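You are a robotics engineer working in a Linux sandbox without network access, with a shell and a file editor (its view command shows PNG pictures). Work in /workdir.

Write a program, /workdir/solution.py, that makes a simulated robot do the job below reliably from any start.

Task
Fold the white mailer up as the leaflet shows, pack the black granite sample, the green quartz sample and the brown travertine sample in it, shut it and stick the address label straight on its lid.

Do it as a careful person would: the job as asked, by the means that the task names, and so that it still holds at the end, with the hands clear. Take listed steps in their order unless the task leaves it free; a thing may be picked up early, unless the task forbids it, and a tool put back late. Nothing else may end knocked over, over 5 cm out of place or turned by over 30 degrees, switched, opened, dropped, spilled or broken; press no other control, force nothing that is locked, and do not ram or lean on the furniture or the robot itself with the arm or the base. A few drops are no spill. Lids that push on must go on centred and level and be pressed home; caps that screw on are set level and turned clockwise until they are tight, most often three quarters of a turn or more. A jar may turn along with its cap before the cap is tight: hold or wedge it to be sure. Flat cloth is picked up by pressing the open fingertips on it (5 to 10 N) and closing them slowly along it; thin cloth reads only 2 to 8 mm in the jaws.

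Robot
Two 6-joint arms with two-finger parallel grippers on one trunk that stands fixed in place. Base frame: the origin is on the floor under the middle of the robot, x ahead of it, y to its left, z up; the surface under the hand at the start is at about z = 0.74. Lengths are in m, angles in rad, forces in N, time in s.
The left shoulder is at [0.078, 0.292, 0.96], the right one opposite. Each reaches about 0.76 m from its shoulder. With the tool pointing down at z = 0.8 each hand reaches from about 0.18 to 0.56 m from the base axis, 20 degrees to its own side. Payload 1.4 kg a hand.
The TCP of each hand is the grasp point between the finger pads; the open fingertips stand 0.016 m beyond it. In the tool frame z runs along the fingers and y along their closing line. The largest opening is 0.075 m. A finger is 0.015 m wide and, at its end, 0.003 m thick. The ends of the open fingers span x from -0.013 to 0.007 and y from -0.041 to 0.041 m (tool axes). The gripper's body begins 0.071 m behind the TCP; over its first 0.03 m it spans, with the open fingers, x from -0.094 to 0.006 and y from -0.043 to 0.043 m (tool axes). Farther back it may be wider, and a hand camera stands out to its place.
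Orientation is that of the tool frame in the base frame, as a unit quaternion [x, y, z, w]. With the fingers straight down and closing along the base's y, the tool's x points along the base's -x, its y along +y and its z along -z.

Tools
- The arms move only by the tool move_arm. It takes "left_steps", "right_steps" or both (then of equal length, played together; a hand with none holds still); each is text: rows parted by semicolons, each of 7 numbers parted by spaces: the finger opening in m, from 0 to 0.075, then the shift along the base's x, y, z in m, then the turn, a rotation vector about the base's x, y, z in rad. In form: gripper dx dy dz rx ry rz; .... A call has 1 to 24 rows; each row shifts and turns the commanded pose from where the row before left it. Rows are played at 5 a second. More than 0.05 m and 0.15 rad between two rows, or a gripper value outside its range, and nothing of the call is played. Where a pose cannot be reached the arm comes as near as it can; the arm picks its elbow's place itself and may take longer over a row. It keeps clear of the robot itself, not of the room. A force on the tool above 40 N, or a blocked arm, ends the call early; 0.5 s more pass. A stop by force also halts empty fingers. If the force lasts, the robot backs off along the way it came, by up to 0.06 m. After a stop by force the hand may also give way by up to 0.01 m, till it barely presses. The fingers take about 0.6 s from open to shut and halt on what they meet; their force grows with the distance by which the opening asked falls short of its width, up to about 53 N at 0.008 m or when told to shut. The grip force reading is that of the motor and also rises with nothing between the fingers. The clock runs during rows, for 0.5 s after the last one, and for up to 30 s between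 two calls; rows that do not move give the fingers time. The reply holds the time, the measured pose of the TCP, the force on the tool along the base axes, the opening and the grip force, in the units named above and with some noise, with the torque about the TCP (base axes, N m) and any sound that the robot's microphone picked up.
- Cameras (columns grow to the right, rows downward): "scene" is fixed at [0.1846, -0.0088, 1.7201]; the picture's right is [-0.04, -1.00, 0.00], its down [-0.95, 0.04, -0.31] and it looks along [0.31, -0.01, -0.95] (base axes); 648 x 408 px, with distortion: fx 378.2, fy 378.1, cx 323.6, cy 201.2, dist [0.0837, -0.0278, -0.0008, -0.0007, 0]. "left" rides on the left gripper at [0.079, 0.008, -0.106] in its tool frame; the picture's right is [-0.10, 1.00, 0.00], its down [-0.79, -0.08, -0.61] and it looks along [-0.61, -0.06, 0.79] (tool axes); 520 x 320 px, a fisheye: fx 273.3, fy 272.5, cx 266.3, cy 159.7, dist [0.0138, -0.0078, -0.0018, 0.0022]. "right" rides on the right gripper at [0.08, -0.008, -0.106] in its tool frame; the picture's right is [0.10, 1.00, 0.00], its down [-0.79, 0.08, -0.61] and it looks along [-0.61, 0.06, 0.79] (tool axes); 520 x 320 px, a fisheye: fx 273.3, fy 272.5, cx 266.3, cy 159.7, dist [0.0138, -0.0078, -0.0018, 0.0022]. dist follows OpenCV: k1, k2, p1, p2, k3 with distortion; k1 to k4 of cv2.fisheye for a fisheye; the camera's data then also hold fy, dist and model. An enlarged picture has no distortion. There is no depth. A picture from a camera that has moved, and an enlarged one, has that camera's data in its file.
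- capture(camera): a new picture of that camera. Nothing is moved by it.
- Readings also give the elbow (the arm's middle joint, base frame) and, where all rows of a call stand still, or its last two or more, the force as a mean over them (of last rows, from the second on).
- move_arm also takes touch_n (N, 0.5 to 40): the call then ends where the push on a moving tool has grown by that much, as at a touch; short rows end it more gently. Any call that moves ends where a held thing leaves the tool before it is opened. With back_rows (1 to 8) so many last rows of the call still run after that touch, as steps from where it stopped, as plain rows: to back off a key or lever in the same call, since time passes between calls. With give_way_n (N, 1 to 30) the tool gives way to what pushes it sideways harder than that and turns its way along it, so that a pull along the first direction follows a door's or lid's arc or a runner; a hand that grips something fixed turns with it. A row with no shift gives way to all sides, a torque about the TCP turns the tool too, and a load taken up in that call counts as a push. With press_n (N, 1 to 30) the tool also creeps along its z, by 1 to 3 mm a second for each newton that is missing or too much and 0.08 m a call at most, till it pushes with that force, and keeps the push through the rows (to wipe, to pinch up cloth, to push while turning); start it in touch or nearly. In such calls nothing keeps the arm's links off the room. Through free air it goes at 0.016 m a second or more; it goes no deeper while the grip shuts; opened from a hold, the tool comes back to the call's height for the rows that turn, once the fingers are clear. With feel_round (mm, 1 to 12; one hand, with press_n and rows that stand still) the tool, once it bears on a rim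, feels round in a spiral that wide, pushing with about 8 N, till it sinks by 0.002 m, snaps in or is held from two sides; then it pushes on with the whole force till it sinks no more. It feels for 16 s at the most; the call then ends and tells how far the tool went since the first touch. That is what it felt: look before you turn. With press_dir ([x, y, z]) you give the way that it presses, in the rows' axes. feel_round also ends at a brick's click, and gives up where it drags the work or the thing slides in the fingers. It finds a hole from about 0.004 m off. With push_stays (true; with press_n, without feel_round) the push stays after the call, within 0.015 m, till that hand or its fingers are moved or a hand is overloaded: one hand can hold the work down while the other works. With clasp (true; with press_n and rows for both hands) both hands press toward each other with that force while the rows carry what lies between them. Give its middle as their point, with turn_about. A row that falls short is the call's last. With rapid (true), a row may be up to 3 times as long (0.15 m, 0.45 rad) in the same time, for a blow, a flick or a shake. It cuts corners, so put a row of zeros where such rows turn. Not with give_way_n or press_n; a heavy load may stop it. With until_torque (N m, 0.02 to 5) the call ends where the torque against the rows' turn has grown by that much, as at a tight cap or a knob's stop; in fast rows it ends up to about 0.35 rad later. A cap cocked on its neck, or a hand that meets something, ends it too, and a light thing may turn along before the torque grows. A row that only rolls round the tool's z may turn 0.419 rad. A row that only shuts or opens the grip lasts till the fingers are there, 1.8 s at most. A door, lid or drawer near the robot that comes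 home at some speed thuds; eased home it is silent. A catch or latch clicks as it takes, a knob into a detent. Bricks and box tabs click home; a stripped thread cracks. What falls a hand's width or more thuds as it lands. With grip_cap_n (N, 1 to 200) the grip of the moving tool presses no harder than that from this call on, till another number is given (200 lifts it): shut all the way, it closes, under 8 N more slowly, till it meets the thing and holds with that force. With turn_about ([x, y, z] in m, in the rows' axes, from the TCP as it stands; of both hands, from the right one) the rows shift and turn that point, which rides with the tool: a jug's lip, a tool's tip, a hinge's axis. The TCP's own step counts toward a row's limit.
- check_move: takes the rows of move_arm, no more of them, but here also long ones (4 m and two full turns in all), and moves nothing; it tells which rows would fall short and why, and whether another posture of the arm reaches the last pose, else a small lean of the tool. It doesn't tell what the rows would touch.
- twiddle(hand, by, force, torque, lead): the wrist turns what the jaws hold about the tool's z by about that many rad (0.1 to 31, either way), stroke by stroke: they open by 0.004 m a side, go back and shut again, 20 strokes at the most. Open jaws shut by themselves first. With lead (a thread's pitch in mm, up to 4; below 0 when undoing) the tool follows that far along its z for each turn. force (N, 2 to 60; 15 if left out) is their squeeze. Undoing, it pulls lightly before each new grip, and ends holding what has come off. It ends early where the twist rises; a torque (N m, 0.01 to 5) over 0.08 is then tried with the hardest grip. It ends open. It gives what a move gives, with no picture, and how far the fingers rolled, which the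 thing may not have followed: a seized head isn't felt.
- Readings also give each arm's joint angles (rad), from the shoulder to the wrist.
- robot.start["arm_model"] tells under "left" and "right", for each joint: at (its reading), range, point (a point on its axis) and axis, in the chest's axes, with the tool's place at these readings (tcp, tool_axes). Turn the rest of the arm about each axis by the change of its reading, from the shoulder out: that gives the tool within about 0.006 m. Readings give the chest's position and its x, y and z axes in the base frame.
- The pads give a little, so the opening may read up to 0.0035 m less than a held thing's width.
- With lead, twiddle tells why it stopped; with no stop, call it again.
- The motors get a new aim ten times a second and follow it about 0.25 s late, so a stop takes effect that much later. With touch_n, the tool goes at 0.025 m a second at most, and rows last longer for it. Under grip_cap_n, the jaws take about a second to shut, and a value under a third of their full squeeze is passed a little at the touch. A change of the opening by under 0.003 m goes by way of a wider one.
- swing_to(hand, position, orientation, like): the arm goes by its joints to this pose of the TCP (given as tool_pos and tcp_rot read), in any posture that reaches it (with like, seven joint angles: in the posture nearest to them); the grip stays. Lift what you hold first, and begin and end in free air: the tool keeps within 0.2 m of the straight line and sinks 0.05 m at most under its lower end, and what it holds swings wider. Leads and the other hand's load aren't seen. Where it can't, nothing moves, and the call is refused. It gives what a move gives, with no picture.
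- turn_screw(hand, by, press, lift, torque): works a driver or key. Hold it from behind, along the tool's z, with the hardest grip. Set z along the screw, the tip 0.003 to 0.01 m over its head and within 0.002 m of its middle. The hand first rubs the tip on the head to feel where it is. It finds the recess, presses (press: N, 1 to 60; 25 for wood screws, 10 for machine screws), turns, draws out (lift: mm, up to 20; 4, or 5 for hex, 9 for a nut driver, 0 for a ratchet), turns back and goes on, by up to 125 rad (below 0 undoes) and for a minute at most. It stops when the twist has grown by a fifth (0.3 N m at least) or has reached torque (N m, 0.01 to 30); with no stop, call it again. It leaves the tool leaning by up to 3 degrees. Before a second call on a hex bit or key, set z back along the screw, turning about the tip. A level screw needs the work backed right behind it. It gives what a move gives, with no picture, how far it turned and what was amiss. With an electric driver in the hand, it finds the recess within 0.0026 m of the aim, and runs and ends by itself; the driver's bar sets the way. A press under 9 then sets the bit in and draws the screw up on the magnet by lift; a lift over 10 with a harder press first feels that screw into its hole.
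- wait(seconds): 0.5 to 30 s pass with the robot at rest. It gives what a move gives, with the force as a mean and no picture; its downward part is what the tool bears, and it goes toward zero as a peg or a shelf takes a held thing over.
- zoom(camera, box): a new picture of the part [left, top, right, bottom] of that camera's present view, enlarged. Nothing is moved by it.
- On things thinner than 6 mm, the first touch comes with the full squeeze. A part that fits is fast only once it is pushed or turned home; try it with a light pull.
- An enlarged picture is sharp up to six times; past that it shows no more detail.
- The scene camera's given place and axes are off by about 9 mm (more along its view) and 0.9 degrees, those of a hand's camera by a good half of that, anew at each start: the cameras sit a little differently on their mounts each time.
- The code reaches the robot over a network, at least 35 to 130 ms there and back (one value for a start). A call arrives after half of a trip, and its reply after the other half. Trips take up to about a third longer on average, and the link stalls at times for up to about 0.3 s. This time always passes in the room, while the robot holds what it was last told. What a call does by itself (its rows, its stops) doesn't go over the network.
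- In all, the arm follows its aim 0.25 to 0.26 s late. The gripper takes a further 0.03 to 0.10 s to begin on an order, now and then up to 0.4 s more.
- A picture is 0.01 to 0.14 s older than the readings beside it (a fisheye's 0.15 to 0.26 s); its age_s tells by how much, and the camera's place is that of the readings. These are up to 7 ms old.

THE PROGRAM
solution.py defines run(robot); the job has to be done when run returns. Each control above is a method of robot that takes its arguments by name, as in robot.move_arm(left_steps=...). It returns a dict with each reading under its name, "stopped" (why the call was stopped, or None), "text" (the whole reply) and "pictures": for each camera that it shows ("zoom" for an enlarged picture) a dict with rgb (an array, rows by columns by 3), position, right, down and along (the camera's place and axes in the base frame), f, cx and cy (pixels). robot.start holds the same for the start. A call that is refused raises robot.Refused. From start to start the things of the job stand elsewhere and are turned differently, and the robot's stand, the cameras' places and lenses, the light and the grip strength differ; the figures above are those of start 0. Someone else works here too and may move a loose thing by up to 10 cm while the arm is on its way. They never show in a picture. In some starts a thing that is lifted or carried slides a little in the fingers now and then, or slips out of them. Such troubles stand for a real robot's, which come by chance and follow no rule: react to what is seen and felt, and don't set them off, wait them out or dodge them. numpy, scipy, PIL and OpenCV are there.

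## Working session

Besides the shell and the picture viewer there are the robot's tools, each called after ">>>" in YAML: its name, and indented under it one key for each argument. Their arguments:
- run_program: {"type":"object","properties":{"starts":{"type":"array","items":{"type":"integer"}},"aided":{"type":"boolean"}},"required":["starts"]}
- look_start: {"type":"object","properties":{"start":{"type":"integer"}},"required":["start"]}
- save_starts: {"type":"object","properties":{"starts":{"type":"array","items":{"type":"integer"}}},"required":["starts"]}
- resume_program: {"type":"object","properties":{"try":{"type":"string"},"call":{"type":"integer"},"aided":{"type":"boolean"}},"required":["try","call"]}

Start 0 reads:
time_s: 0.0
left_tool_pos: [0.2785, 0.1838, 1.0226]
left_tcp_rot: [0.001, 1.0, -0.002, -0.001]
left_wrist_force: [0.0, 0.4, 0.2]
left_torque: [-0.01, 0.01, 0.0]
left_opening: 0.075
left_gripper_force: 0.0
left_joint angles: [0.415, 0.068, 0.0, 1.585, 1.489, 1.567, 0.412]
left_elbow: [0.0949, 0.2851, 1.223]
right_tool_pos: [0.3177, -0.1025, 0.9519]
right_tcp_rot: [-0.001, 1.0, 0.003, 0.0]
right_wrist_force: [0.6, 0.2, -0.1]
right_torque: [-0.02, -0.02, -0.02]
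right_opening: 0.075
right_gripper_force: 0.1
right_joint angles: [0.578, 0.34, 0.0, 1.536, 1.262, 1.566, 0.576]
right_elbow: [0.1511, -0.2409, 1.209]
chest position: [0.0, 0.0, 0.96]
chest axes: [[1.0, 0.0, 0.0], [0.0, 1.0, 0.0], [0.0, 0.0, 1.0]]
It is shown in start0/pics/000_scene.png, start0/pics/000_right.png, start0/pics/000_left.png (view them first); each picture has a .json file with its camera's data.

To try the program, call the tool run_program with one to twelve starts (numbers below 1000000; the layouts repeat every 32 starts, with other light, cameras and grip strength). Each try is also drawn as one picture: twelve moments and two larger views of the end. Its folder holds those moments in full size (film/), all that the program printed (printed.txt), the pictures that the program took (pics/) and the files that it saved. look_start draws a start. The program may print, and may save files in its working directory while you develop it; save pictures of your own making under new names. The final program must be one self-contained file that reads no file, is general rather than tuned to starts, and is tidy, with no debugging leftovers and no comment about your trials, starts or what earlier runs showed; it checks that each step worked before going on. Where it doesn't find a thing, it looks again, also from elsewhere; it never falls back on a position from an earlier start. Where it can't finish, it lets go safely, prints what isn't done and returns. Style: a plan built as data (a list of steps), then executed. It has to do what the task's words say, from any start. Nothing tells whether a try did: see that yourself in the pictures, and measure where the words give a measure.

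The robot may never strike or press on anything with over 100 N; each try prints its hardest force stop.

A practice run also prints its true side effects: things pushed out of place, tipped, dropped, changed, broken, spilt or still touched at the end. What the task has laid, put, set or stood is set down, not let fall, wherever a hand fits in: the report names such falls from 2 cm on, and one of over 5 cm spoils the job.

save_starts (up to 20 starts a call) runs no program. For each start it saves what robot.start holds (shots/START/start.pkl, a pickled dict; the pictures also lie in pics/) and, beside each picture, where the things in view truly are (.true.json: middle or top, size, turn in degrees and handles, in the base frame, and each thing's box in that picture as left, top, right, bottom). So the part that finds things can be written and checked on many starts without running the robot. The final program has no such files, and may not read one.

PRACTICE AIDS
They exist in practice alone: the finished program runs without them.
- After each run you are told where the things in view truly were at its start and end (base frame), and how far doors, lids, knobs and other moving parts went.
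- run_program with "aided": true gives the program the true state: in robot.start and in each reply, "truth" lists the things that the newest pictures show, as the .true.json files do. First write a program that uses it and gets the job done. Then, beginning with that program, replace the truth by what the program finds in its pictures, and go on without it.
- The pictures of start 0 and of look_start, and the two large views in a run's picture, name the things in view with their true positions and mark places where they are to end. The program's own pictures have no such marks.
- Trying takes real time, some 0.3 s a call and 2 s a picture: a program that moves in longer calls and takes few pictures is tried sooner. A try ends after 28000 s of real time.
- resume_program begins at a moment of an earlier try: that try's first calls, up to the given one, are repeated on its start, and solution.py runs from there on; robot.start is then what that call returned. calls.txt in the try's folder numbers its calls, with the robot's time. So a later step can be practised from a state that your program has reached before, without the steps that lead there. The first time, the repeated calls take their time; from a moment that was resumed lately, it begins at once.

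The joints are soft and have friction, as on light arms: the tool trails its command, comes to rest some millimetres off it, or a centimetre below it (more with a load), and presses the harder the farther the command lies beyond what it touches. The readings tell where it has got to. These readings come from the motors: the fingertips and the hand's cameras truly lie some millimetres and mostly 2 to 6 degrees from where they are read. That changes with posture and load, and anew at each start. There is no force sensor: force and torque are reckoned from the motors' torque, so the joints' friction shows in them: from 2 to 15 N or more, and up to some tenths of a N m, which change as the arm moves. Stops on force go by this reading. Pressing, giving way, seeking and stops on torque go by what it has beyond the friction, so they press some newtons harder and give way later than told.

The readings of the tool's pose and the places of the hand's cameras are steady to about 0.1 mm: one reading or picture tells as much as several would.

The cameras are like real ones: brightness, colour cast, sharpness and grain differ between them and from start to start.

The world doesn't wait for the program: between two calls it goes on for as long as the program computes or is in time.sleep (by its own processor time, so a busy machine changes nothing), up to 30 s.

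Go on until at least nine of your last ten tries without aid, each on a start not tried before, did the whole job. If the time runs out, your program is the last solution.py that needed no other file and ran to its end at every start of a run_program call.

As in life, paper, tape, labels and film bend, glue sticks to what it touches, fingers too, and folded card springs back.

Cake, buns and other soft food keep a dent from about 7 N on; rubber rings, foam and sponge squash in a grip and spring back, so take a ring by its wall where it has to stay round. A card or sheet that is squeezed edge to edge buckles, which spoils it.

```bash
cd /workdir; ls -laR . | head -50; for f in start0/pics/*.json; do echo $f; cat $f; echo; done; nproc; free -g; python3 --version
```

```text
.:
total 16
drwxr-xr-x  4 agent agent 4096 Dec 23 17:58 .
drwxr-xr-x 22 root  root  4096 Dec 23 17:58 ..
drwxr-xr-x  2 agent agent 4096 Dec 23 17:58 pics
drwxr-xr-x  3 agent agent 4096 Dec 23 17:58 start0

./pics:
total 8
drwxr-xr-x 2 agent agent 4096 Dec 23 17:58 .
drwxr-xr-x 4 agent agent 4096 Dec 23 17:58 ..

./start0:
total 12
drwxr-xr-x 3 agent agent 4096 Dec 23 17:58 .
drwxr-xr-x 4 agent agent 4096 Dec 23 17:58 ..
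drwxr-xr-x 2 agent agent 4096 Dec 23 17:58 pics

./start0/pics:
total 952
drwxr-xr-x 2 agent agent   4096 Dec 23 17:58 .
drwxr-xr-x 3 agent agent   4096 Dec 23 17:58 ..
-rw-r--r-- 1 agent agent    277 Jan  1  1970 000_left.json
-rw-r--r-- 1 agent agent 284140 Jan  1  1970 000_left.png
-rw-r--r-- 1 agent agent    276 Jan  1  1970 000_right.json
-rw-r--r-- 1 agent agent 285736 Jan  1  1970 000_right.png
-rw-r--r-- 1 agent agent    277 Jan  1  1970 000_scene.json
-rw-r--r-- 1 agent agent 379293 Jan  1  1970 000_scene.png
start0/pics/000_left.json
{"position": [0.1987, 0.1919, 1.1292], "right": [0.1003, 0.9949, -0.0039], "down": [0.7889, -0.0771, 0.6097], "along": [0.6063, -0.0643, -0.7926], "f": 273.3, "cx": 266.3, "cy": 159.7, "fy": 272.5, "dist": [0.0138, -0.0078, -0.0018, 0.0022], "model": "fisheye", "age_s": 0.221}
start0/pics/000_right.json
{"position": [0.2373, -0.1103, 1.0581], "right": [-0.0979, 0.9952, 0.0053], "down": [0.7871, 0.0741, 0.6123], "along": [0.6089, 0.0641, -0.7906], "f": 273.3, "cx": 266.3, "cy": 159.7, "fy": 272.5, "dist": [0.0138, -0.0078, -0.0018, 0.0022], "model": "fisheye", "age_s": 0.244}
start0/pics/000_scene.json
{"position": [0.1846, -0.0088, 1.7201], "right": [-0.0421, -0.9991, 0.0], "down": [-0.9496, 0.04, -0.311], "along": [0.3107, -0.0131, -0.9504], "f": 378.2, "cx": 323.6, "cy": 201.2, "fy": 378.1, "dist": [0.0837, -0.0278, -0.0008, -0.0007, 0], "model": "radial", "age_s": 0.039}
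2
               total        used        free      shared  buff/cache   available
Mem:               3           0           3           0           0           3
Swap:              0           0           0
Python 3.13.15
```

View /workdir/start0/pics/000_scene.png

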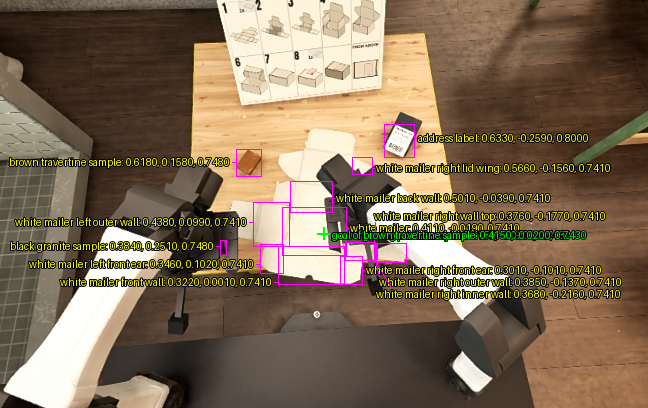

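View /workdir/start0/pics/000_right.png

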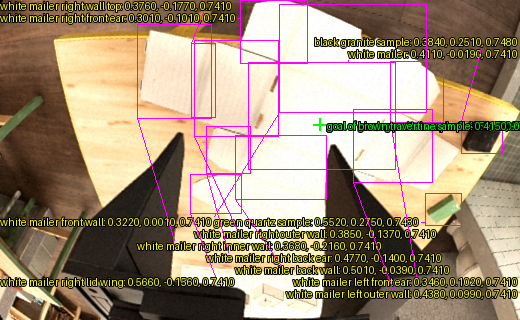

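View /workdir/start0/pics/000_left.png

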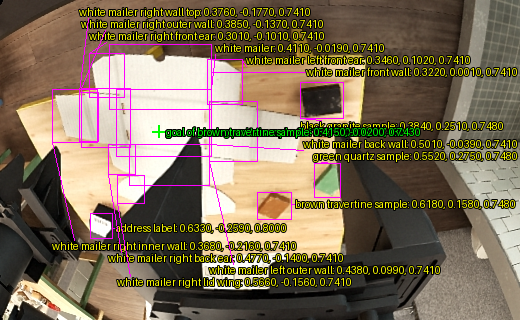

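>>> save_starts:
  starts: [0,1,2,3,4,5,6,7,8,9,10,11,12,13,14,15]

```text
shots/0: start.pkl, pics/000_scene.true.json, pics/000_right.true.json, pics/000_left.true.json
shots/1: start.pkl, pics/000_scene.true.json, pics/000_right.true.json, pics/000_left.true.json
shots/2: start.pkl, pics/000_scene.true.json, pics/000_right.true.json, pics/000_left.true.json
shots/3: start.pkl, pics/000_scene.true.json, pics/000_right.true.json, pics/000_left.true.json
shots/4: start.pkl, pics/000_scene.true.json, pics/000_right.true.json, pics/000_left.true.json
shots/5: start.pkl, pics/000_scene.true.json, pics/000_right.true.json, pics/000_left.true.json
shots/6: start.pkl, pics/000_scene.true.json, pics/000_right.true.json, pics/000_left.true.json
shots/7: start.pkl, pics/000_scene.true.json, pics/000_right.true.json, pics/000_left.true.json
shots/8: start.pkl, pics/000_scene.true.json, pics/000_right.true.json, pics/000_left.true.json
shots/9: start.pkl, pics/000_scene.true.json, pics/000_right.true.json, pics/000_left.true.json
shots/10: start.pkl, pics/000_scene.true.json, pics/000_right.true.json, pics/000_left.true.json
shots/11: start.pkl, pics/000_scene.true.json, pics/000_right.true.json, pics/000_left.true.json
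shots/12: start.pkl, pics/000_scene.true.json, pics/000_right.true.json, pics/000_left.true.json
shots/13: start.pkl, pics/000_scene.true.json, pics/000_right.true.json, pics/000_left.true.json
shots/14: start.pkl, pics/000_scene.true.json, pics/000_right.true.json, pics/000_left.true.json
shots/15: start.pkl, pics/000_scene.true.json, pics/000_right.true.json, pics/000_left.true.json
```

```bash
cd /workdir; ls shots/0 shots/0/pics; cat shots/0/pics/000_scene.true.json; echo; cat shots/0/pics/000_left.true.json; python3 -c "
import pickle
s=pickle.load(open('shots/0/start.pkl','rb'))
for k,v in s.items():
    if k=='pictures':
        for c,p in v.items(): print(c,{a:(b if a!='rgb' else b.shape) for a,b in p.items()})
    else: print(k,repr(v))
"
```

```text
shots/0:
pics
start.pkl

shots/0/pics:
000_left.json
000_left.png
000_left.true.json
000_right.json
000_right.png
000_right.true.json
000_scene.json
000_scene.png
000_scene.true.json
{"time_s": 0.0, "things": [{"name": "white mailer", "centre": [0.411, -0.019, 0.741], "size": [0.166, 0.108, 0.003], "yaw": -103.0, "tilt": 0, "foot_top_z": [0.74, 0.743], "box": [282, 207, 346, 255]}, {"name": "black granite sample", "centre": [0.384, 0.251, 0.748], "size": [0.045, 0.06, 0.016], "yaw": 6.0, "tilt": 0, "foot_top_z": [0.74, 0.756], "box": [220, 240, 226, 255]}, {"name": "white mailer inside", "top": [0.415, -0.02, 0.743], "size": [0.122, 0.081], "yaw": -103.0}, {"name": "green quartz sample", "centre": [0.552, 0.275, 0.748], "size": [0.045, 0.06, 0.016], "yaw": 57.0, "tilt": 0, "foot_top_z": [0.74, 0.756]}, {"name": "brown travertine sample", "centre": [0.618, 0.158, 0.748], "size": [0.045, 0.06, 0.016], "yaw": -125.0, "tilt": 0, "foot_top_z": [0.74, 0.756], "box": [236, 149, 261, 176]}, {"name": "address label", "centre":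 [0.633, -0.259, 0.8], "size": [0.056, 0.08, 0.0], "yaw": -121.0, "tilt": 0, "foot_top_z": [0.8, 0.801], "box": [384, 124, 414, 157]}, {"name": "white mailer right front ear", "centre": [0.301, -0.101, 0.741], "handles": [[0.301, -0.119, 0.741]], "moves": "turns", "axis": [-0.98, 0.22, 0.0], "pivot": [0.304, -0.077, 0.741], "now": -0.0, "shut_open": [90.0, 0.0], "box": [340, 256, 362, 284]}, {"name": "white mailer right outer wall", "centre": [0.385, -0.137, 0.741], "moves": "turns", "axis": [-0.98, 0.22, 0.0], "pivot": [0.393, -0.1, 0.741], "now": -0.0, "shut_open": [90.0, 0.0], "box": [345, 242, 375, 260]}, {"name": "white mailer right wall top", "centre": [0.376, -0.177, 0.741], "moves": "turns", "axis": [-0.98, 0.22, 0.0], "pivot": [0.377, -0.174, 0.741], "now": 0.0, "shut_open": [90.0, 0.0], "box": [374, 244, 377, 259]}, {"name": "white mailer front wall", "centre": [0.322, 0.001, 0.741], "moves": "turns", "axis": [0.22, 0.98, 0.0], "pivot": [0.359, -0.007, 0.741], "now": -0.0, "shut_open": [90.0, 0.0], "box": [278, 246, 344, 284]}, {"name": "white mailer right inner wall", "centre": [0.368, -0.216, 0.741], "handles": [[0.361, -0.245, 0.741]], "moves": "turns", "axis": [-0.98, 0.22, 0.0], "pivot": [0.376, -0.18, 0.741], "now": 0.0, "shut_open": [90.0, 0.0], "box": [376, 243, 406, 262]}, {"name": "white mailer right back ear", "centre": [0.477, -0.14, 0.741], "handles": [[0.469, -0.157, 0.741]], "moves": "turns", "axis": [-0.98, 0.22, 0.0], "pivot": [0.484, -0.117, 0.741], "now": 0.0, "shut_open": [90.0, 0.0]}, {"name": "white mailer back wall", "centre": [0.501, -0.039, 0.741], "moves": "turns", "axis": [-0.22, -0.98, 0.0], "pivot": [0.464, -0.031, 0.741], "now": -0.0, "shut_open": [90.0, 0.0], "box": [290, 181, 332, 212]}, {"name": "white mailer left front ear", "centre":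 [0.346, 0.102, 0.741], "handles": [[0.354, 0.119, 0.741]], "moves": "turns", "axis": [0.98, -0.22, 0.0], "pivot": [0.339, 0.079, 0.741], "now": -0.0, "shut_open": [90.0, 0.0], "box": [260, 244, 283, 273]}, {"name": "white mailer left outer wall", "centre": [0.438, 0.099, 0.741], "moves": "turns", "axis": [0.98, -0.22, 0.0], "pivot": [0.43, 0.062, 0.741], "now": -0.0, "shut_open": [90.0, 0.0], "box": [253, 202, 289, 246]}, {"name": "white mailer right lid wing", "centre": [0.566, -0.156, 0.741], "handles": [[0.569, -0.187, 0.741]], "moves": "turns", "axis": [-0.98, 0.22, 0.0], "pivot": [0.571, -0.128, 0.741], "now": 0.0, "shut_open": [90.0, 0.0], "box": [352, 157, 372, 174]}]}
{"time_s": 0.0, "things": [{"name": "white mailer", "centre": [0.411, -0.019, 0.741], "size": [0.166, 0.108, 0.003], "yaw": -103.0, "tilt": 0, "foot_top_z": [0.74, 0.743], "box": [116, 89, 211, 156]}, {"name": "black granite sample", "centre": [0.384, 0.251, 0.748], "size": [0.045, 0.06, 0.016], "yaw": 6.0, "tilt": 0, "foot_top_z": [0.74, 0.756], "box": [300, 82, 343, 118]}, {"name": "white mailer inside", "top": [0.415, -0.02, 0.743], "size": [0.122, 0.081], "yaw": -103.0}, {"name": "green quartz sample", "centre": [0.552, 0.275, 0.748], "size": [0.045, 0.06, 0.016], "yaw": 57.0, "tilt": 0, "foot_top_z": [0.74, 0.756], "box": [314, 163, 340, 197]}, {"name": "brown travertine sample", "centre": [0.618, 0.158, 0.748], "size": [0.045, 0.06, 0.016], "yaw": -125.0, "tilt": 0, "foot_top_z": [0.74, 0.756], "box": [257, 192, 291, 219]}, {"name": "address label", "centre": [0.633, -0.259, 0.8], "size": [0.056, 0.08, 0.0], "yaw": -121.0, "tilt": 0, "foot_top_z": [0.8, 0.801], "box": [90, 213, 112, 238]}, {"name": "white mailer right front ear", "centre": [0.301, -0.101, 0.741], "handles": [[0.301, -0.119, 0.741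]], "moves": "turns", "axis": [-0.98, 0.22, 0.0], "pivot": [0.304, -0.077, 0.741], "now": -0.0, "shut_open": [90.0, 0.0], "box": [89, 53, 124, 97]}, {"name": "white mailer right outer wall", "centre": [0.385, -0.137, 0.741], "moves": "turns", "axis": [-0.98, 0.22, 0.0], "pivot": [0.393, -0.1, 0.741], "now": -0.0, "shut_open": [90.0, 0.0], "box": [81, 88, 130, 147]}, {"name": "white mailer right wall top", "centre": [0.376, -0.177, 0.741], "moves": "turns", "axis": [-0.98, 0.22, 0.0], "pivot": [0.377, -0.174, 0.741], "now": 0.0, "shut_open": [90.0, 0.0], "box": [79, 92, 98, 141]}, {"name": "white mailer front wall", "centre": [0.322, 0.001, 0.741], "moves": "turns", "axis": [0.22, 0.98, 0.0], "pivot": [0.359, -0.007, 0.741], "now": -0.0, "shut_open": [90.0, 0.0], "box": [109, 44, 211, 109]}, {"name": "white mailer right inner wall", "centre": [0.368, -0.216, 0.741], "handles": [[0.361, -0.245, 0.741]], "moves": "turns", "axis": [-0.98, 0.22, 0.0], "pivot": [0.376, -0.18, 0.741], "now": 0.0, "shut_open": [90.0, 0.0], "box": [52, 89, 97, 142]}, {"name": "white mailer right back ear", "centre": [0.477, -0.14, 0.741], "handles": [[0.469, -0.157, 0.741]], "moves": "turns", "axis": [-0.98, 0.22, 0.0], "pivot": [0.484, -0.117, 0.741], "now": 0.0, "shut_open": [90.0, 0.0], "box": [108, 144, 135, 174]}, {"name": "white mailer back wall", "centre": [0.501, -0.039, 0.741], "moves": "turns", "axis": [-0.22, -0.98, 0.0], "pivot": [0.464, -0.031, 0.741], "now": -0.0, "shut_open": [90.0, 0.0], "box": [129, 144, 209, 185]}, {"name": "white mailer left front ear", "centre": [0.346, 0.102, 0.741], "handles": [[0.354, 0.119, 0.741]], "moves": "turns", "axis": [0.98, -0.22, 0.0], "pivot": [0.339, 0.079, 0.741], "now": -0.0, "shut_open": [90.0, 0.0], "box": [207, 59, 242, 104]}, {"name": "white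 mailer left outer wall", "centre": [0.438, 0.099, 0.741], "moves": "turns", "axis": [0.98, -0.22, 0.0], "pivot": [0.43, 0.062, 0.741], "now": -0.0, "shut_open": [90.0, 0.0], "box": [209, 101, 257, 161]}, {"name": "white mailer right lid wing", "centre": [0.566, -0.156, 0.741], "handles": [[0.569, -0.187, 0.741]], "moves": "turns", "axis": [-0.98, 0.22, 0.0], "pivot": [0.571, -0.128, 0.741], "now": 0.0, "shut_open": [90.0, 0.0], "box": [117, 175, 144, 203]}]}stopped None
text 'time_s: 0.0\nleft_tool_pos: [0.2785, 0.1838, 1.0226]\nleft_tcp_rot: [0.001, 1.0, -0.002, -0.001]\nleft_wrist_force: [0.0, 0.4, 0.2]\nleft_torque: [-0.01, 0.01, 0.0]\nleft_opening: 0.075\nleft_gripper_force: 0.0\nleft_joint angles: [0.415, 0.068, 0.0, 1.585, 1.489, 1.567, 0.412]\nleft_elbow: [0.0949, 0.2851, 1.223]\nright_tool_pos: [0.3177, -0.1025, 0.9519]\nright_tcp_rot: [-0.001, 1.0, 0.003, 0.0]\nright_wrist_force: [0.6, 0.2, -0.1]\nright_torque: [-0.02, -0.02, -0.02]\nright_opening: 0.075\nright_gripper_force: 0.1\nright_joint angles: [0.578, 0.34, 0.0, 1.536, 1.262, 1.566, 0.576]\nright_elbow: [0.1511, -0.2409, 1.209]\nchest position: [0.0, 0.0, 0.96]\nchest axes: [[1.0, 0.0, 0.0], [0.0, 1.0, 0.0], [0.0, 0.0, 1.0]]'
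time_s 0.0
left_tool_pos [0.2785, 0.1838, 1.0226]
left_tcp_rot [0.001, 1.0, -0.002, -0.001]
left_wrist_force [0.0, 0.4, 0.2]
left_torque [-0.01, 0.01, 0.0]
left_opening 0.075
left_gripper_force 0.0
left_joint angles [0.415, 0.068, 0.0, 1.585, 1.489, 1.567, 0.412]
left_elbow [0.0949, 0.2851, 1.223]
right_tool_pos [0.3177, -0.1025, 0.9519]
right_tcp_rot [-0.001, 1.0, 0.003, 0.0]
right_wrist_force [0.6, 0.2, -0.1]
right_torque [-0.02, -0.02, -0.02]
right_opening 0.075
right_gripper_force 0.1
right_joint angles [0.578, 0.34, 0.0, 1.536, 1.262, 1.566, 0.576]
right_elbow [0.1511, -0.2409, 1.209]
chest position [0.0, 0.0, 0.96]
chest axes [[1.0, 0.0, 0.0], [0.0, 1.0, 0.0], [0.0, 0.0, 1.0]]
scene {'position': array([ 0.1846, -0.0088,  1.7201]), 'right': array([-0.0421, -0.9991,  0.    ]), 'down': array([-0.9496,  0.04  , -0.311 ]), 'along': array([ 0.3107, -0.0131, -0.9504]), 'f': 378.2, 'cx': 323.6, 'cy': 201.2, 'fy': 378.1, 'dist': array([ 0.0837, -0.0278, -0.0008, -0.0007,  0.    ]), 'model': 'radial', 'age_s': 0.039, 'rgb': (408, 648, 3)}
right {'position': array([ 0.2373, -0.1103,  1.0581]), 'right': array([-0.0979,  0.9952,  0.0053]), 'down': array([0.7871, 0.0741, 0.6123]), 'along': array([ 0.6089,  0.0641, -0.7906]), 'f': 273.3, 'cx': 266.3, 'cy': 159.7, 'fy': 272.5, 'dist': array([ 0.0138, -0.0078, -0.0018,  0.0022]), 'model': 'fisheye', 'age_s': 0.244, 'rgb': (320, 520, 3)}
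left {'position': array([0.1987, 0.1919, 1.1292]), 'right': array([ 0.1003,  0.9949, -0.0039]), 'down': array([ 0.7889, -0.0771,  0.6097]), 'along': array([ 0.6063, -0.0643, -0.7926]), 'f': 273.3, 'cx': 266.3, 'cy': 159.7, 'fy': 272.5, 'dist': array([ 0.0138, -0.0078, -0.0018,  0.0022]), 'model': 'fisheye', 'age_s': 0.221, 'rgb': (320, 520, 3)}
arm_model {'left': {'at': [0.41486, 0.06894, 0.0, 1.58424, 1.48946, 1.56696, 0.4126], 'range': [[-2.58309, 3.01942], [-1.53589, 2.05949], [0.0, 0.0], [0.03491, 3.05433], [-1.53589, 1.53589], [0.03491, 3.10669], [-2.05949, 2.05949]], 'point': [[0.06, 0.3, -0.0409], [0.0783, 0.2919, 0.0], [0.0783, 0.2919, 0.0], [0.0949, 0.2846, 0.2634], [0.3229, 0.1842, 0.303], [0.359, 0.1683, 0.229], [0.3227, 0.1842, 0.1937]], 'axis': [[0.0, 0.0, -1.0], [0.403, 0.9152, 0.0], [0.0, 0.0, 0.0], [0.403, 0.9152, 0.0], [0.403, 0.9152, 0.0], [0.9152, -0.403, -0.0011], [0.0025, 0.0031, 1.0]], 'slides': [False, False, False, False, False, False, False], 'tcp': [0.2784, 0.1839, 0.0628], 'tool_axes': [[-1.0, 0.0022, 0.0025], [0.0022, 1.0, -0.0031], [-0.0025, -0.0031, -1.0]]}, 'right': {'at': [0.57753, 0.33999, 0.0, 1.53659, 1.26117, 1.56643, 0.57631], 'range': [[-2.58309, 3.01942], [-1.53589, 2.05949], [0.0, 0.0], [0.03491, 3.05433], [-1.53589, 1.53589], [0.03491, 3.10669], [-2.05949, 2.05949]], 'point': [[0.06, -0.3, -0.0409], [0.0767, -0.2891, 0.0], [0.0767, -0.2891, 0.0], [0.1505, -0.241, 0.2489], [0.3614, -0.1036, 0.2323], [0.3948, -0.0819, 0.1585], [0.3617, -0.1033, 0.123]], 'axis': [[0.0, 0.0, 1.0], [-0.5459, 0.8379, 0.0], [0.0, 0.0, 0.0], [-0.5459, 0.8379, 0.0], [-0.5459, 0.8379, 0.0], [-0.8378, -0.5459, -0.0038], [0.0008, 0.0057, -1.0]], 'slides': [False, False, False, False, False, False, False], 'tcp': [0.3178, -0.1026, -0.008], 'tool_axes': [[-1.0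, -0.0012, -0.0008], [-0.0012, 1.0, 0.0057], [0.0008, 0.0057, -1.0]]}}
```

View /workdir/shots/0/pics/000_scene.png

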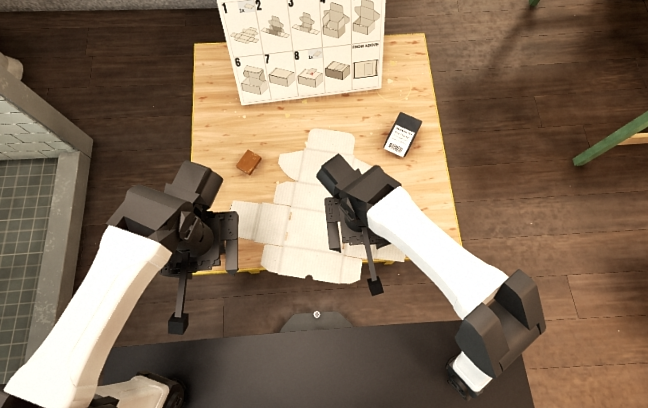

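```bash
cd /workdir; cat > solution.py <<'EOF'
import numpy as np, json, pickle
from PIL import Image
def rows(g, d, r=(0,0,0)):
    d=np.array(d,float); r=np.array(r,float)
    n=int(max(1,np.ceil(np.linalg.norm(d)/0.045),np.ceil(np.linalg.norm(r)/0.14)))
    return n,d,r
def run(robot):
    s=robot.start
    L=np.array([0.25,0.42,1.0])-s['left_tool_pos']; R=np.array([0.25,-0.42,1.0])-s['right_tool_pos']
    n=10
    r=robot.move_arm(left_steps=';'.join(['0.075 %f %f %f 0 0 0'%tuple(L/n)]*n),right_steps=';'.join(['0.075 %f %f %f 0 0 0'%tuple(R/n)]*n))
    print(r['text']); print(r.keys(), r['pictures'].keys())
    r=robot.capture(camera='scene')
    print(json.dumps(r.get('truth'),indent=0)[:100])
    json.dump(r.get('truth'),open('truth.json','w'))
    for b in ([215,0,395,110],[215,0,305,55],[295,0,385,55],[225,50,315,110],[300,45,390,105],[200,110,440,300],[220,180,330,290],[310,180,420,290],[270,115,380,215],[375,105,430,165],[225,140,275,185]):
        z=robot.zoom(camera='scene',box=b)
        p=z['pictures']['zoom']
        print(b,p['rgb'].shape,{k:v for k,v in p.items() if k!='rgb'})
EOF
```

```text
(no output)
```

>>> run_program:
  starts: [0]
  aided: true

```text
start 0: the program ran to its end; ended at 4 s after 13 calls; force stops 0; side effects: none; picture: runs/002_start0/film.png
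truly, at the start (base frame, m): white mailer middle [0.411, -0.019, 0.741], turned -103.0 degrees; black granite sample middle [0.384, 0.251, 0.748], turned 6.0 degrees; white mailer inside top [0.415, -0.02, 0.743], turned -103.0 degrees; green quartz sample middle [0.552, 0.275, 0.748], turned 57.0 degrees; brown travertine sample middle [0.618, 0.158, 0.748], turned -125.0 degrees; address label middle [0.633, -0.259, 0.8], turned -121.0 degrees; white mailer right front ear middle [0.301, -0.101, 0.741], turned to -0.0 degrees (shut 90.0, open 0.0); white mailer right outer wall middle [0.385, -0.137, 0.741], turned to -0.0 degrees (shut 90.0, open 0.0); white mailer right wall top middle [0.376, -0.177, 0.741], turned to 0.0 degrees (shut 90.0, open 0.0); white mailer front wall middle [0.322, 0.001, 0.741], turned to -0.0 degrees (shut 90.0, open 0.0); white mailer right inner wall middle [0.368, -0.216, 0.741], turned to 0.0 degrees (shut 90.0, open 0.0); white mailer right back ear middle [0.477, -0.14, 0.741], turned to 0.0 degrees (shut 90.0, open 0.0); white mailer back wall middle [0.501, -0.039, 0.741], turned to -0.0 degrees (shut 90.0, open 0.0); white mailer left front ear middle [0.346, 0.102, 0.741], turned to -0.0 degrees (shut 90.0, open 0.0); white mailer left outer wall middle [0.438, 0.099, 0.741], turned to -0.0 degrees (shut 90.0, open 0.0); white mailer right lid wing middle [0.566, -0.156, 0.741], turned to 0.0 degrees (shut 90.0, open 0.0)
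truly, at the end (base frame, m): white mailer middle [0.411, -0.019, 0.741], turned -103.0 degrees; black granite sample middle [0.384, 0.251, 0.748], turned 6.0 degrees; white mailer inside top [0.415, -0.02, 0.743], turned -103.0 degrees; green quartz sample middle [0.552, 0.275, 0.748], turned 57.0 degrees; brown travertine sample middle [0.618, 0.158, 0.748], turned -125.0 degrees; address label middle [0.633, -0.259, 0.8], turned -121.0 degrees; white mailer right inner wall middle [0.368, -0.216, 0.741], turned to 0.0 degrees (shut 90.0, open 0.0); white mailer right wall top middle [0.376, -0.177, 0.741], turned to 0.0 degrees (shut 90.0, open 0.0); white mailer left inner wall middle [0.455, 0.178, 0.741], turned to 0.0 degrees (shut 90.0, open 0.0); white mailer right outer wall middle [0.385, -0.137, 0.741], turned to -0.0 degrees (shut 90.0, open 0.0); white mailer right front ear middle [0.301, -0.101, 0.741], turned to -0.0 degrees (shut 90.0, open 0.0); white mailer left front ear middle [0.346, 0.102, 0.741], turned to -0.0 degrees (shut 90.0, open 0.0); white mailer left wall top middle [0.447, 0.139, 0.741], turned to 0.0 degrees (shut 90.0, open 0.0); white mailer right back ear middle [0.477, -0.14, 0.741], turned to 0.0 degrees (shut 90.0, open 0.0)
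truly, parts that move: white mailer right front ear turns from 90 (shut) to 0 (open) degrees: -0 at the start, -0 to -0 on the way, -0 at the end; white mailer right outer wall turns from 90 (shut) to 0 (open) degrees: -0 at the start, -0 to -0 on the way, -0 at the end; white mailer right wall top turns from 90 (shut) to 0 (open) degrees: 0 at the start, 0 to 0 on the way, 0 at the end; white mailer front wall turns from 90 (shut) to 0 (open) degrees: -0 at the start, -0 to -0 on the way, -0 at the end; white mailer right inner wall turns from 90 (shut) to 0 (open) degrees: 0 at the start, 0 to 0 on the way, 0 at the end; white mailer right back ear turns from 90 (shut) to 0 (open) degrees: 0 at the start, 0 to 0 on the way, 0 at the end; white mailer back wall turns from 90 (shut) to 0 (open) degrees: -0 at the start, -0 to -0 on the way, -0 at the end; white mailer left front ear turns from 90 (shut) to 0 (open) degrees: -0 at the start, -0 to -0 on the way, -0 at the end
.6, 'cx': 780.8, 'cy': 1452.5, 'age_s': 0.038}
[295, 0, 385, 55] (411, 648, 3) {'position': array([ 0.1846, -0.0088,  1.7201]), 'right': array([-0.0421, -0.9991,  0.    ]), 'down': array([-0.9496,  0.04  , -0.311 ]), 'along': array([ 0.3107, -0.0131, -0.9504]), 'f': 2759.2, 'cx': 205.8, 'cy': 1449.3, 'age_s': 0.024}
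[225, 50, 315, 110] (411, 648, 3) {'position': array([ 0.1846, -0.0088,  1.7201]), 'right': array([-0.0421, -0.9991,  0.    ]), 'down': array([-0.9496,  0.04  , -0.311 ]), 'along': array([ 0.3107, -0.0131, -0.9504]), 'f': 2632.0, 'cx': 692.5, 'cy': 1038.6, 'age_s': 0.044}
[300, 45, 390, 105] (411, 648, 3) {'position': array([ 0.1846, -0.0088,  1.7201]), 'right': array([-0.0421, -0.9991,  0.    ]), 'down': array([-0.9496,  0.04  , -0.311 ]), 'along': array([ 0.3107, -0.0131, -0.9504]), 'f': 2649.9, 'cx': 175.1, 'cy': 1079.0, 'age_s': 0.031}
[200, 110, 440, 300] (411, 648, 3) {'position': array([ 0.1846, -0.0088,  1.7201]), 'right': array([-0.0421, -0.9991,  0.    ]), 'down': array([-0.9496,  0.04  , -0.311 ]), 'along': array([ 0.3107, -0.0131, -0.9504]), 'f': 821.2, 'cx': 331.4, 'cy': 196.9, 'age_s': 0.018}
[220, 180, 330, 290] (411, 648, 3) {'position': array([ 0.1846, -0.0088,  1.7201]), 'right': array([-0.0421, -0.9991,  0.    ]), 'down': array([-0.9496,  0.04  , -0.311 ]), 'along': array([ 0.3107, -0.0131, -0.9504]), 'f': 1415.2, 'cx': 504.5, 'cy': 79.4, 'age_s': 0.038}
[310, 180, 420, 290] (411, 648, 3) {'position': array([ 0.1846, -0.0088,  1.7201]), 'right': array([-0.0421, -0.9991,  0.    ]), 'down': array([-0.9496,  0.04  , -0.311 ]), 'along': array([ 0.3107, -0.0131, -0.9504]), 'f': 1416.2, 'cx': 169.8, 'cy': 79.4, 'age_s': 0.025}
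[270, 115, 380, 215] (411, 648, 3) {'position': array([ 0.1846, -0.0088,  1.7201]), 'right': array([-0.0421, -0.9991,  0.    ]), 'down': array([-0.9496,  0.04  , -0.311 ]), 'along': array([ 0.3107, -0.0131, -0.9504]), 'f': 1558.6, 'cx': 318.1, 'cy': 353.5, 'age_s': 0.045}
[375, 105, 430, 165] (411, 648, 3) {'position': array([ 0.1846, -0.0088,  1.7201]), 'right': array([-0.0421, -0.9991,  0.    ]), 'down': array([-0.9496,  0.04  , -0.311 ]), 'along': array([ 0.3107, -0.0131, -0.9504]), 'f': 2607.4, 'cx': -216.4, 'cy': 658.3, 'age_s': 0.031}
[225, 140, 275, 185] (411, 648, 3) {'position': array([ 0.1846, -0.0088,  1.7201]), 'right': array([-0.0421, -0.9991,  0.    ]), 'down': array([-0.9496,  0.04  , -0.311 ]), 'along': array([ 0.3107, -0.0131, -0.9504]), 'f': 3456.6, 'cx': 992.9, 'cy': 557.4, 'age_s': 0.018}
```

```bash
cd /workdir; ls -R runs/002_start0 | head -80; cat runs/002_start0/printed.txt | head -40; cat runs/002_start0/calls.txt; python3 -c "
import json
t=json.load(open('runs/002_start0/truth.json'))
print(type(t))
for x in (t if isinstance(t,list) else t['things']): print(x)"
```

```text
runs/002_start0:
calls.txt
film
film.png
pics
printed.txt
solution.py
truth.json

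runs/002_start0/film:
00_0s.png
01_0s.png
02_0s.png
03_3s.png
04_3s.png
05_3s.png
06_3s.png
07_3s.png
08_3s.png
09_4s.png
10_4s.png
11_4s.png

runs/002_start0/pics:
000_left.json
000_left.png
000_right.json
000_right.png
000_scene.json
000_scene.png
002_scene.json
002_scene.png
003_zoom.json
003_zoom.png
004_zoom.json
004_zoom.png
005_zoom.json
005_zoom.png
006_zoom.json
006_zoom.png
007_zoom.json
007_zoom.png
008_zoom.json
008_zoom.png
009_zoom.json
009_zoom.png
010_zoom.json
010_zoom.png
011_zoom.json
011_zoom.png
012_zoom.json
012_zoom.png
013_zoom.json
013_zoom.png
time_s: 2.6
left_tool_pos: [0.2487, 0.4204, 0.9997]
left_tcp_rot: [0.0, 1.0, 0.002, -0.003]
left_wrist_force: [-1.3, 0.2, -1.1]
left_torque: [0.02, 0.03, 0.03]
left_opening: 0.075
left_gripper_force: 0.2
left_joint angles: [-0.473, -0.031, 0.0, 1.78, 1.398, 1.578, -0.473]
left_elbow: [0.0701, 0.3051, 1.224]
right_tool_pos: [0.2495, -0.421, 0.9999]
right_tcp_rot: [0.001, 1.0, -0.001, 0.0]
right_wrist_force: [-1.5, 0.8, -0.6]
right_torque: [-0.03, -0.01, -0.04]
right_opening: 0.075
right_gripper_force: 0.2
right_joint angles: [-0.478, -0.033, 0.0, 1.78, 1.395, 1.573, -0.476]
right_elbow: [0.07, -0.3049, 1.2239]
left joints allow a turn about the tool's z of: [1.571, -2.793]
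right joints allow a turn about the tool's z of: [2.793, -1.571]
chest position: [0.0, 0.0, 0.96]
chest axes: [[1.0, 0.0, 0.0], [0.0, 1.0, 0.0], [0.0, 0.0, 1.0]]
dict_keys(['stopped', 'text', 'time_s', 'left_tool_pos', 'left_tcp_rot', 'left_wrist_force', 'left_torque', 'left_opening', 'left_gripper_force', 'left_joint angles', 'left_elbow', 'right_tool_pos', 'right_tcp_rot', 'right_wrist_force', 'right_torque', 'right_opening', 'right_gripper_force', 'right_joint angles', 'right_elbow', "left joints allow a turn about the tool's z of", "right joints allow a turn about the tool's z of", 'chest position', 'chest axes', 'truth', 'pictures']) dict_keys([])
[
{
"name": "white mailer",
"centre": [
0.411,
-0.019,
0.741
],
"size": [
0.166,
0.108,
0.003
],
"ya
[215, 0, 395, 110] (411, 648, 3) {'position': array([ 0.1846, -0.0088,  1.7201]), 'right': array([-0.0421, -0.9991,  0.    ]), 'down': array([-0.9496,  0.04  , -0.311 ]), 'along': array([ 0.3107, -0.0131, -0.9504]), 'f': 1375.9, 'cx': 390.1, 'cy': 727.2, 'age_s': 0.018}
[215, 0, 305, 55] (411, 648, 3) {'position': array([ 0.1846, -0.0088,  1.7201]), 'right': array([-0.0421, -0.9991,  0.    ]), 'down': array([-0.9496,  0.04  , -0.311 ]), 'along': array([ 0.3107, -0.0131, -0.9504]), 'f': 2771.6, 'cx': 780.8, 'cy': 1452.5, 'age_s': 0.038}
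[295, 0, 385, 55] (411, 648, 3) {'position': array([ 0.1846, -0.0088,  1.7201]), 'right': array([-0.0421, -0.9991,  0.    ]), 'down': array([-0.9496,  0.04  , -0.311 ]), 'along': array([ 0.3107, -0.0131, -0.9504]), 'f': 2759.2, 'cx': 205.8, 'cy': 1449.3, 'age_s': 0.024}
[225, 50, 315, 110] (411, 648, 3) {'position': array([ 0.1846, -0.0088,  1.7201]), 'right': array([-0.0421, -0.9991,  0.    ]), 'down': array([-0.9496,  0.04  , -0.311 ]), 'along': array([ 0.3107, -0.0131, -0.9504]), 'f': 2632.0, 'cx': 692.5, 'cy': 1038.6, 'age_s': 0.044}
1 2.6 s move_arm
2 2.7 s capture
3 2.8 s zoom
4 2.9 s zoom
5 3.0 s zoom
6 3.2 s zoom
7 3.3 s zoom
8 3.4 s zoom
9 3.5 s zoom
10 3.6 s zoom
11 3.8 s zoom
12 3.9 s zoom
13 4.0 s zoom
<class 'list'>
{'name': 'white mailer', 'centre': [0.411, -0.019, 0.741], 'size': [0.166, 0.108, 0.003], 'yaw': -103.0, 'tilt': 0, 'foot_top_z': [0.74, 0.743]}
{'name': 'black granite sample', 'centre': [0.384, 0.251, 0.748], 'size': [0.045, 0.06, 0.016], 'yaw': 6.0, 'tilt': 0, 'foot_top_z': [0.74, 0.756]}
{'name': 'white mailer inside', 'top': [0.415, -0.02, 0.743], 'size': [0.122, 0.081], 'yaw': -103.0}
{'name': 'green quartz sample', 'centre': [0.552, 0.275, 0.748], 'size': [0.045, 0.06, 0.016], 'yaw': 57.0, 'tilt': 0, 'foot_top_z': [0.74, 0.756]}
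{'name': 'brown travertine sample', 'centre': [0.618, 0.158, 0.748], 'size': [0.045, 0.06, 0.016], 'yaw': -125.0, 'tilt': 0, 'foot_top_z': [0.74, 0.756]}
{'name': 'address label', 'centre': [0.633, -0.259, 0.8], 'size': [0.056, 0.08, 0.0], 'yaw': -121.0, 'tilt': 0, 'foot_top_z': [0.8, 0.801]}
{'name': 'white mailer right inner wall', 'centre': [0.368, -0.216, 0.741], 'handles': [[0.361, -0.245, 0.741]], 'moves': 'turns', 'axis': [-0.98, 0.22, 0.0], 'pivot': [0.376, -0.18, 0.741], 'now': 0.0, 'shut_open': [90.0, 0.0]}
{'name': 'white mailer right wall top', 'centre': [0.376, -0.177, 0.741], 'moves': 'turns', 'axis': [-0.98, 0.22, 0.0], 'pivot': [0.377, -0.174, 0.741], 'now': 0.0, 'shut_open': [90.0, 0.0]}
{'name': 'white mailer left inner wall', 'centre': [0.455, 0.178, 0.741], 'handles': [[0.462, 0.207, 0.741]], 'moves': 'turns', 'axis': [0.98, -0.22, 0.0], 'pivot': [0.447, 0.142, 0.741], 'now': 0.0, 'shut_open': [90.0, 0.0]}
{'name': 'white mailer right outer wall', 'centre': [0.385, -0.137, 0.741], 'moves': 'turns', 'axis': [-0.98, 0.22, 0.0], 'pivot': [0.393, -0.1, 0.741], 'now': -0.0, 'shut_open': [90.0, 0.0]}
{'name': 'white mailer right front ear', 'centre': [0.301, -0.101, 0.741], 'handles': [[0.301, -0.119, 0.741]], 'moves': 'turns', 'axis': [-0.98, 0.22, 0.0], 'pivot': [0.304, -0.077, 0.741], 'now': -0.0, 'shut_open': [90.0, 0.0]}
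{'name': 'white mailer left front ear', 'centre': [0.346, 0.102, 0.741], 'handles': [[0.354, 0.119, 0.741]], 'moves': 'turns', 'axis': [0.98, -0.22, 0.0], 'pivot': [0.339, 0.079, 0.741], 'now': -0.0, 'shut_open': [90.0, 0.0]}
{'name': 'white mailer left wall top', 'centre': [0.447, 0.139, 0.741], 'moves': 'turns', 'axis': [0.98, -0.22, 0.0], 'pivot': [0.446, 0.135, 0.741], 'now': 0.0, 'shut_open': [90.0, 0.0]}
{'name': 'white mailer right back ear', 'centre': [0.477, -0.14, 0.741], 'handles': [[0.469, -0.157, 0.741]], 'moves': 'turns', 'axis': [-0.98, 0.22, 0.0], 'pivot': [0.484, -0.117, 0.741], 'now': 0.0, 'shut_open': [90.0, 0.0]}
```

View /workdir/runs/002_start0/film.png

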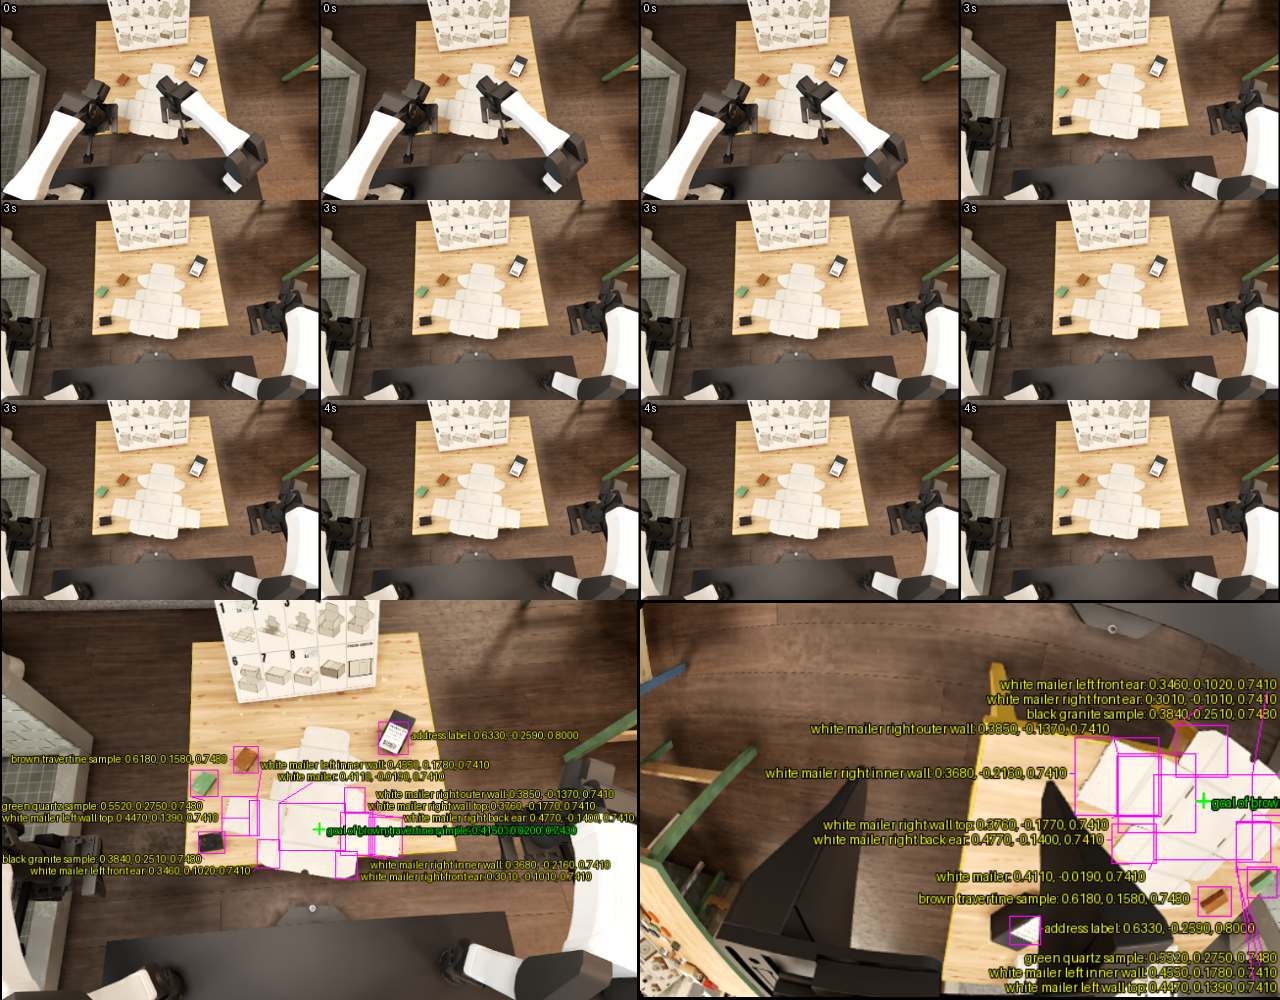

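```bash
cd /workdir; cat > mont.py <<'EOF'
import sys
from PIL import Image
def mont(files,out,cols=2,scale=1.0):
    ims=[Image.open(f).convert('RGB') for f in files]
    ims=[i.resize((int(i.width*scale),int(i.height*scale)),Image.LANCZOS) for i in ims]
    w=max(i.width for i in ims);h=max(i.height for i in ims)
    rows=(len(ims)+cols-1)//cols
    M=Image.new('RGB',(w*cols,h*rows))
    for k,i in enumerate(ims): M.paste(i,((k%cols)*w,(k//cols)*h))
    M.save(out)
if __name__=='__main__':
    mont(sys.argv[4:],sys.argv[1],int(sys.argv[2]),float(sys.argv[3]))
EOF
P=runs/002_start0/pics; python3 mont.py /tmp/a.png 2 1.2 $P/004_zoom.png $P/005_zoom.png $P/006_zoom.png $P/007_zoom.png;  python3 mont.py /tmp/b.png 2 1.2 $P/008_zoom.png $P/011_zoom.png $P/009_zoom.png $P/010_zoom.png $P/012_zoom.png $P/013_zoom.png
```

```text
(no output)
```

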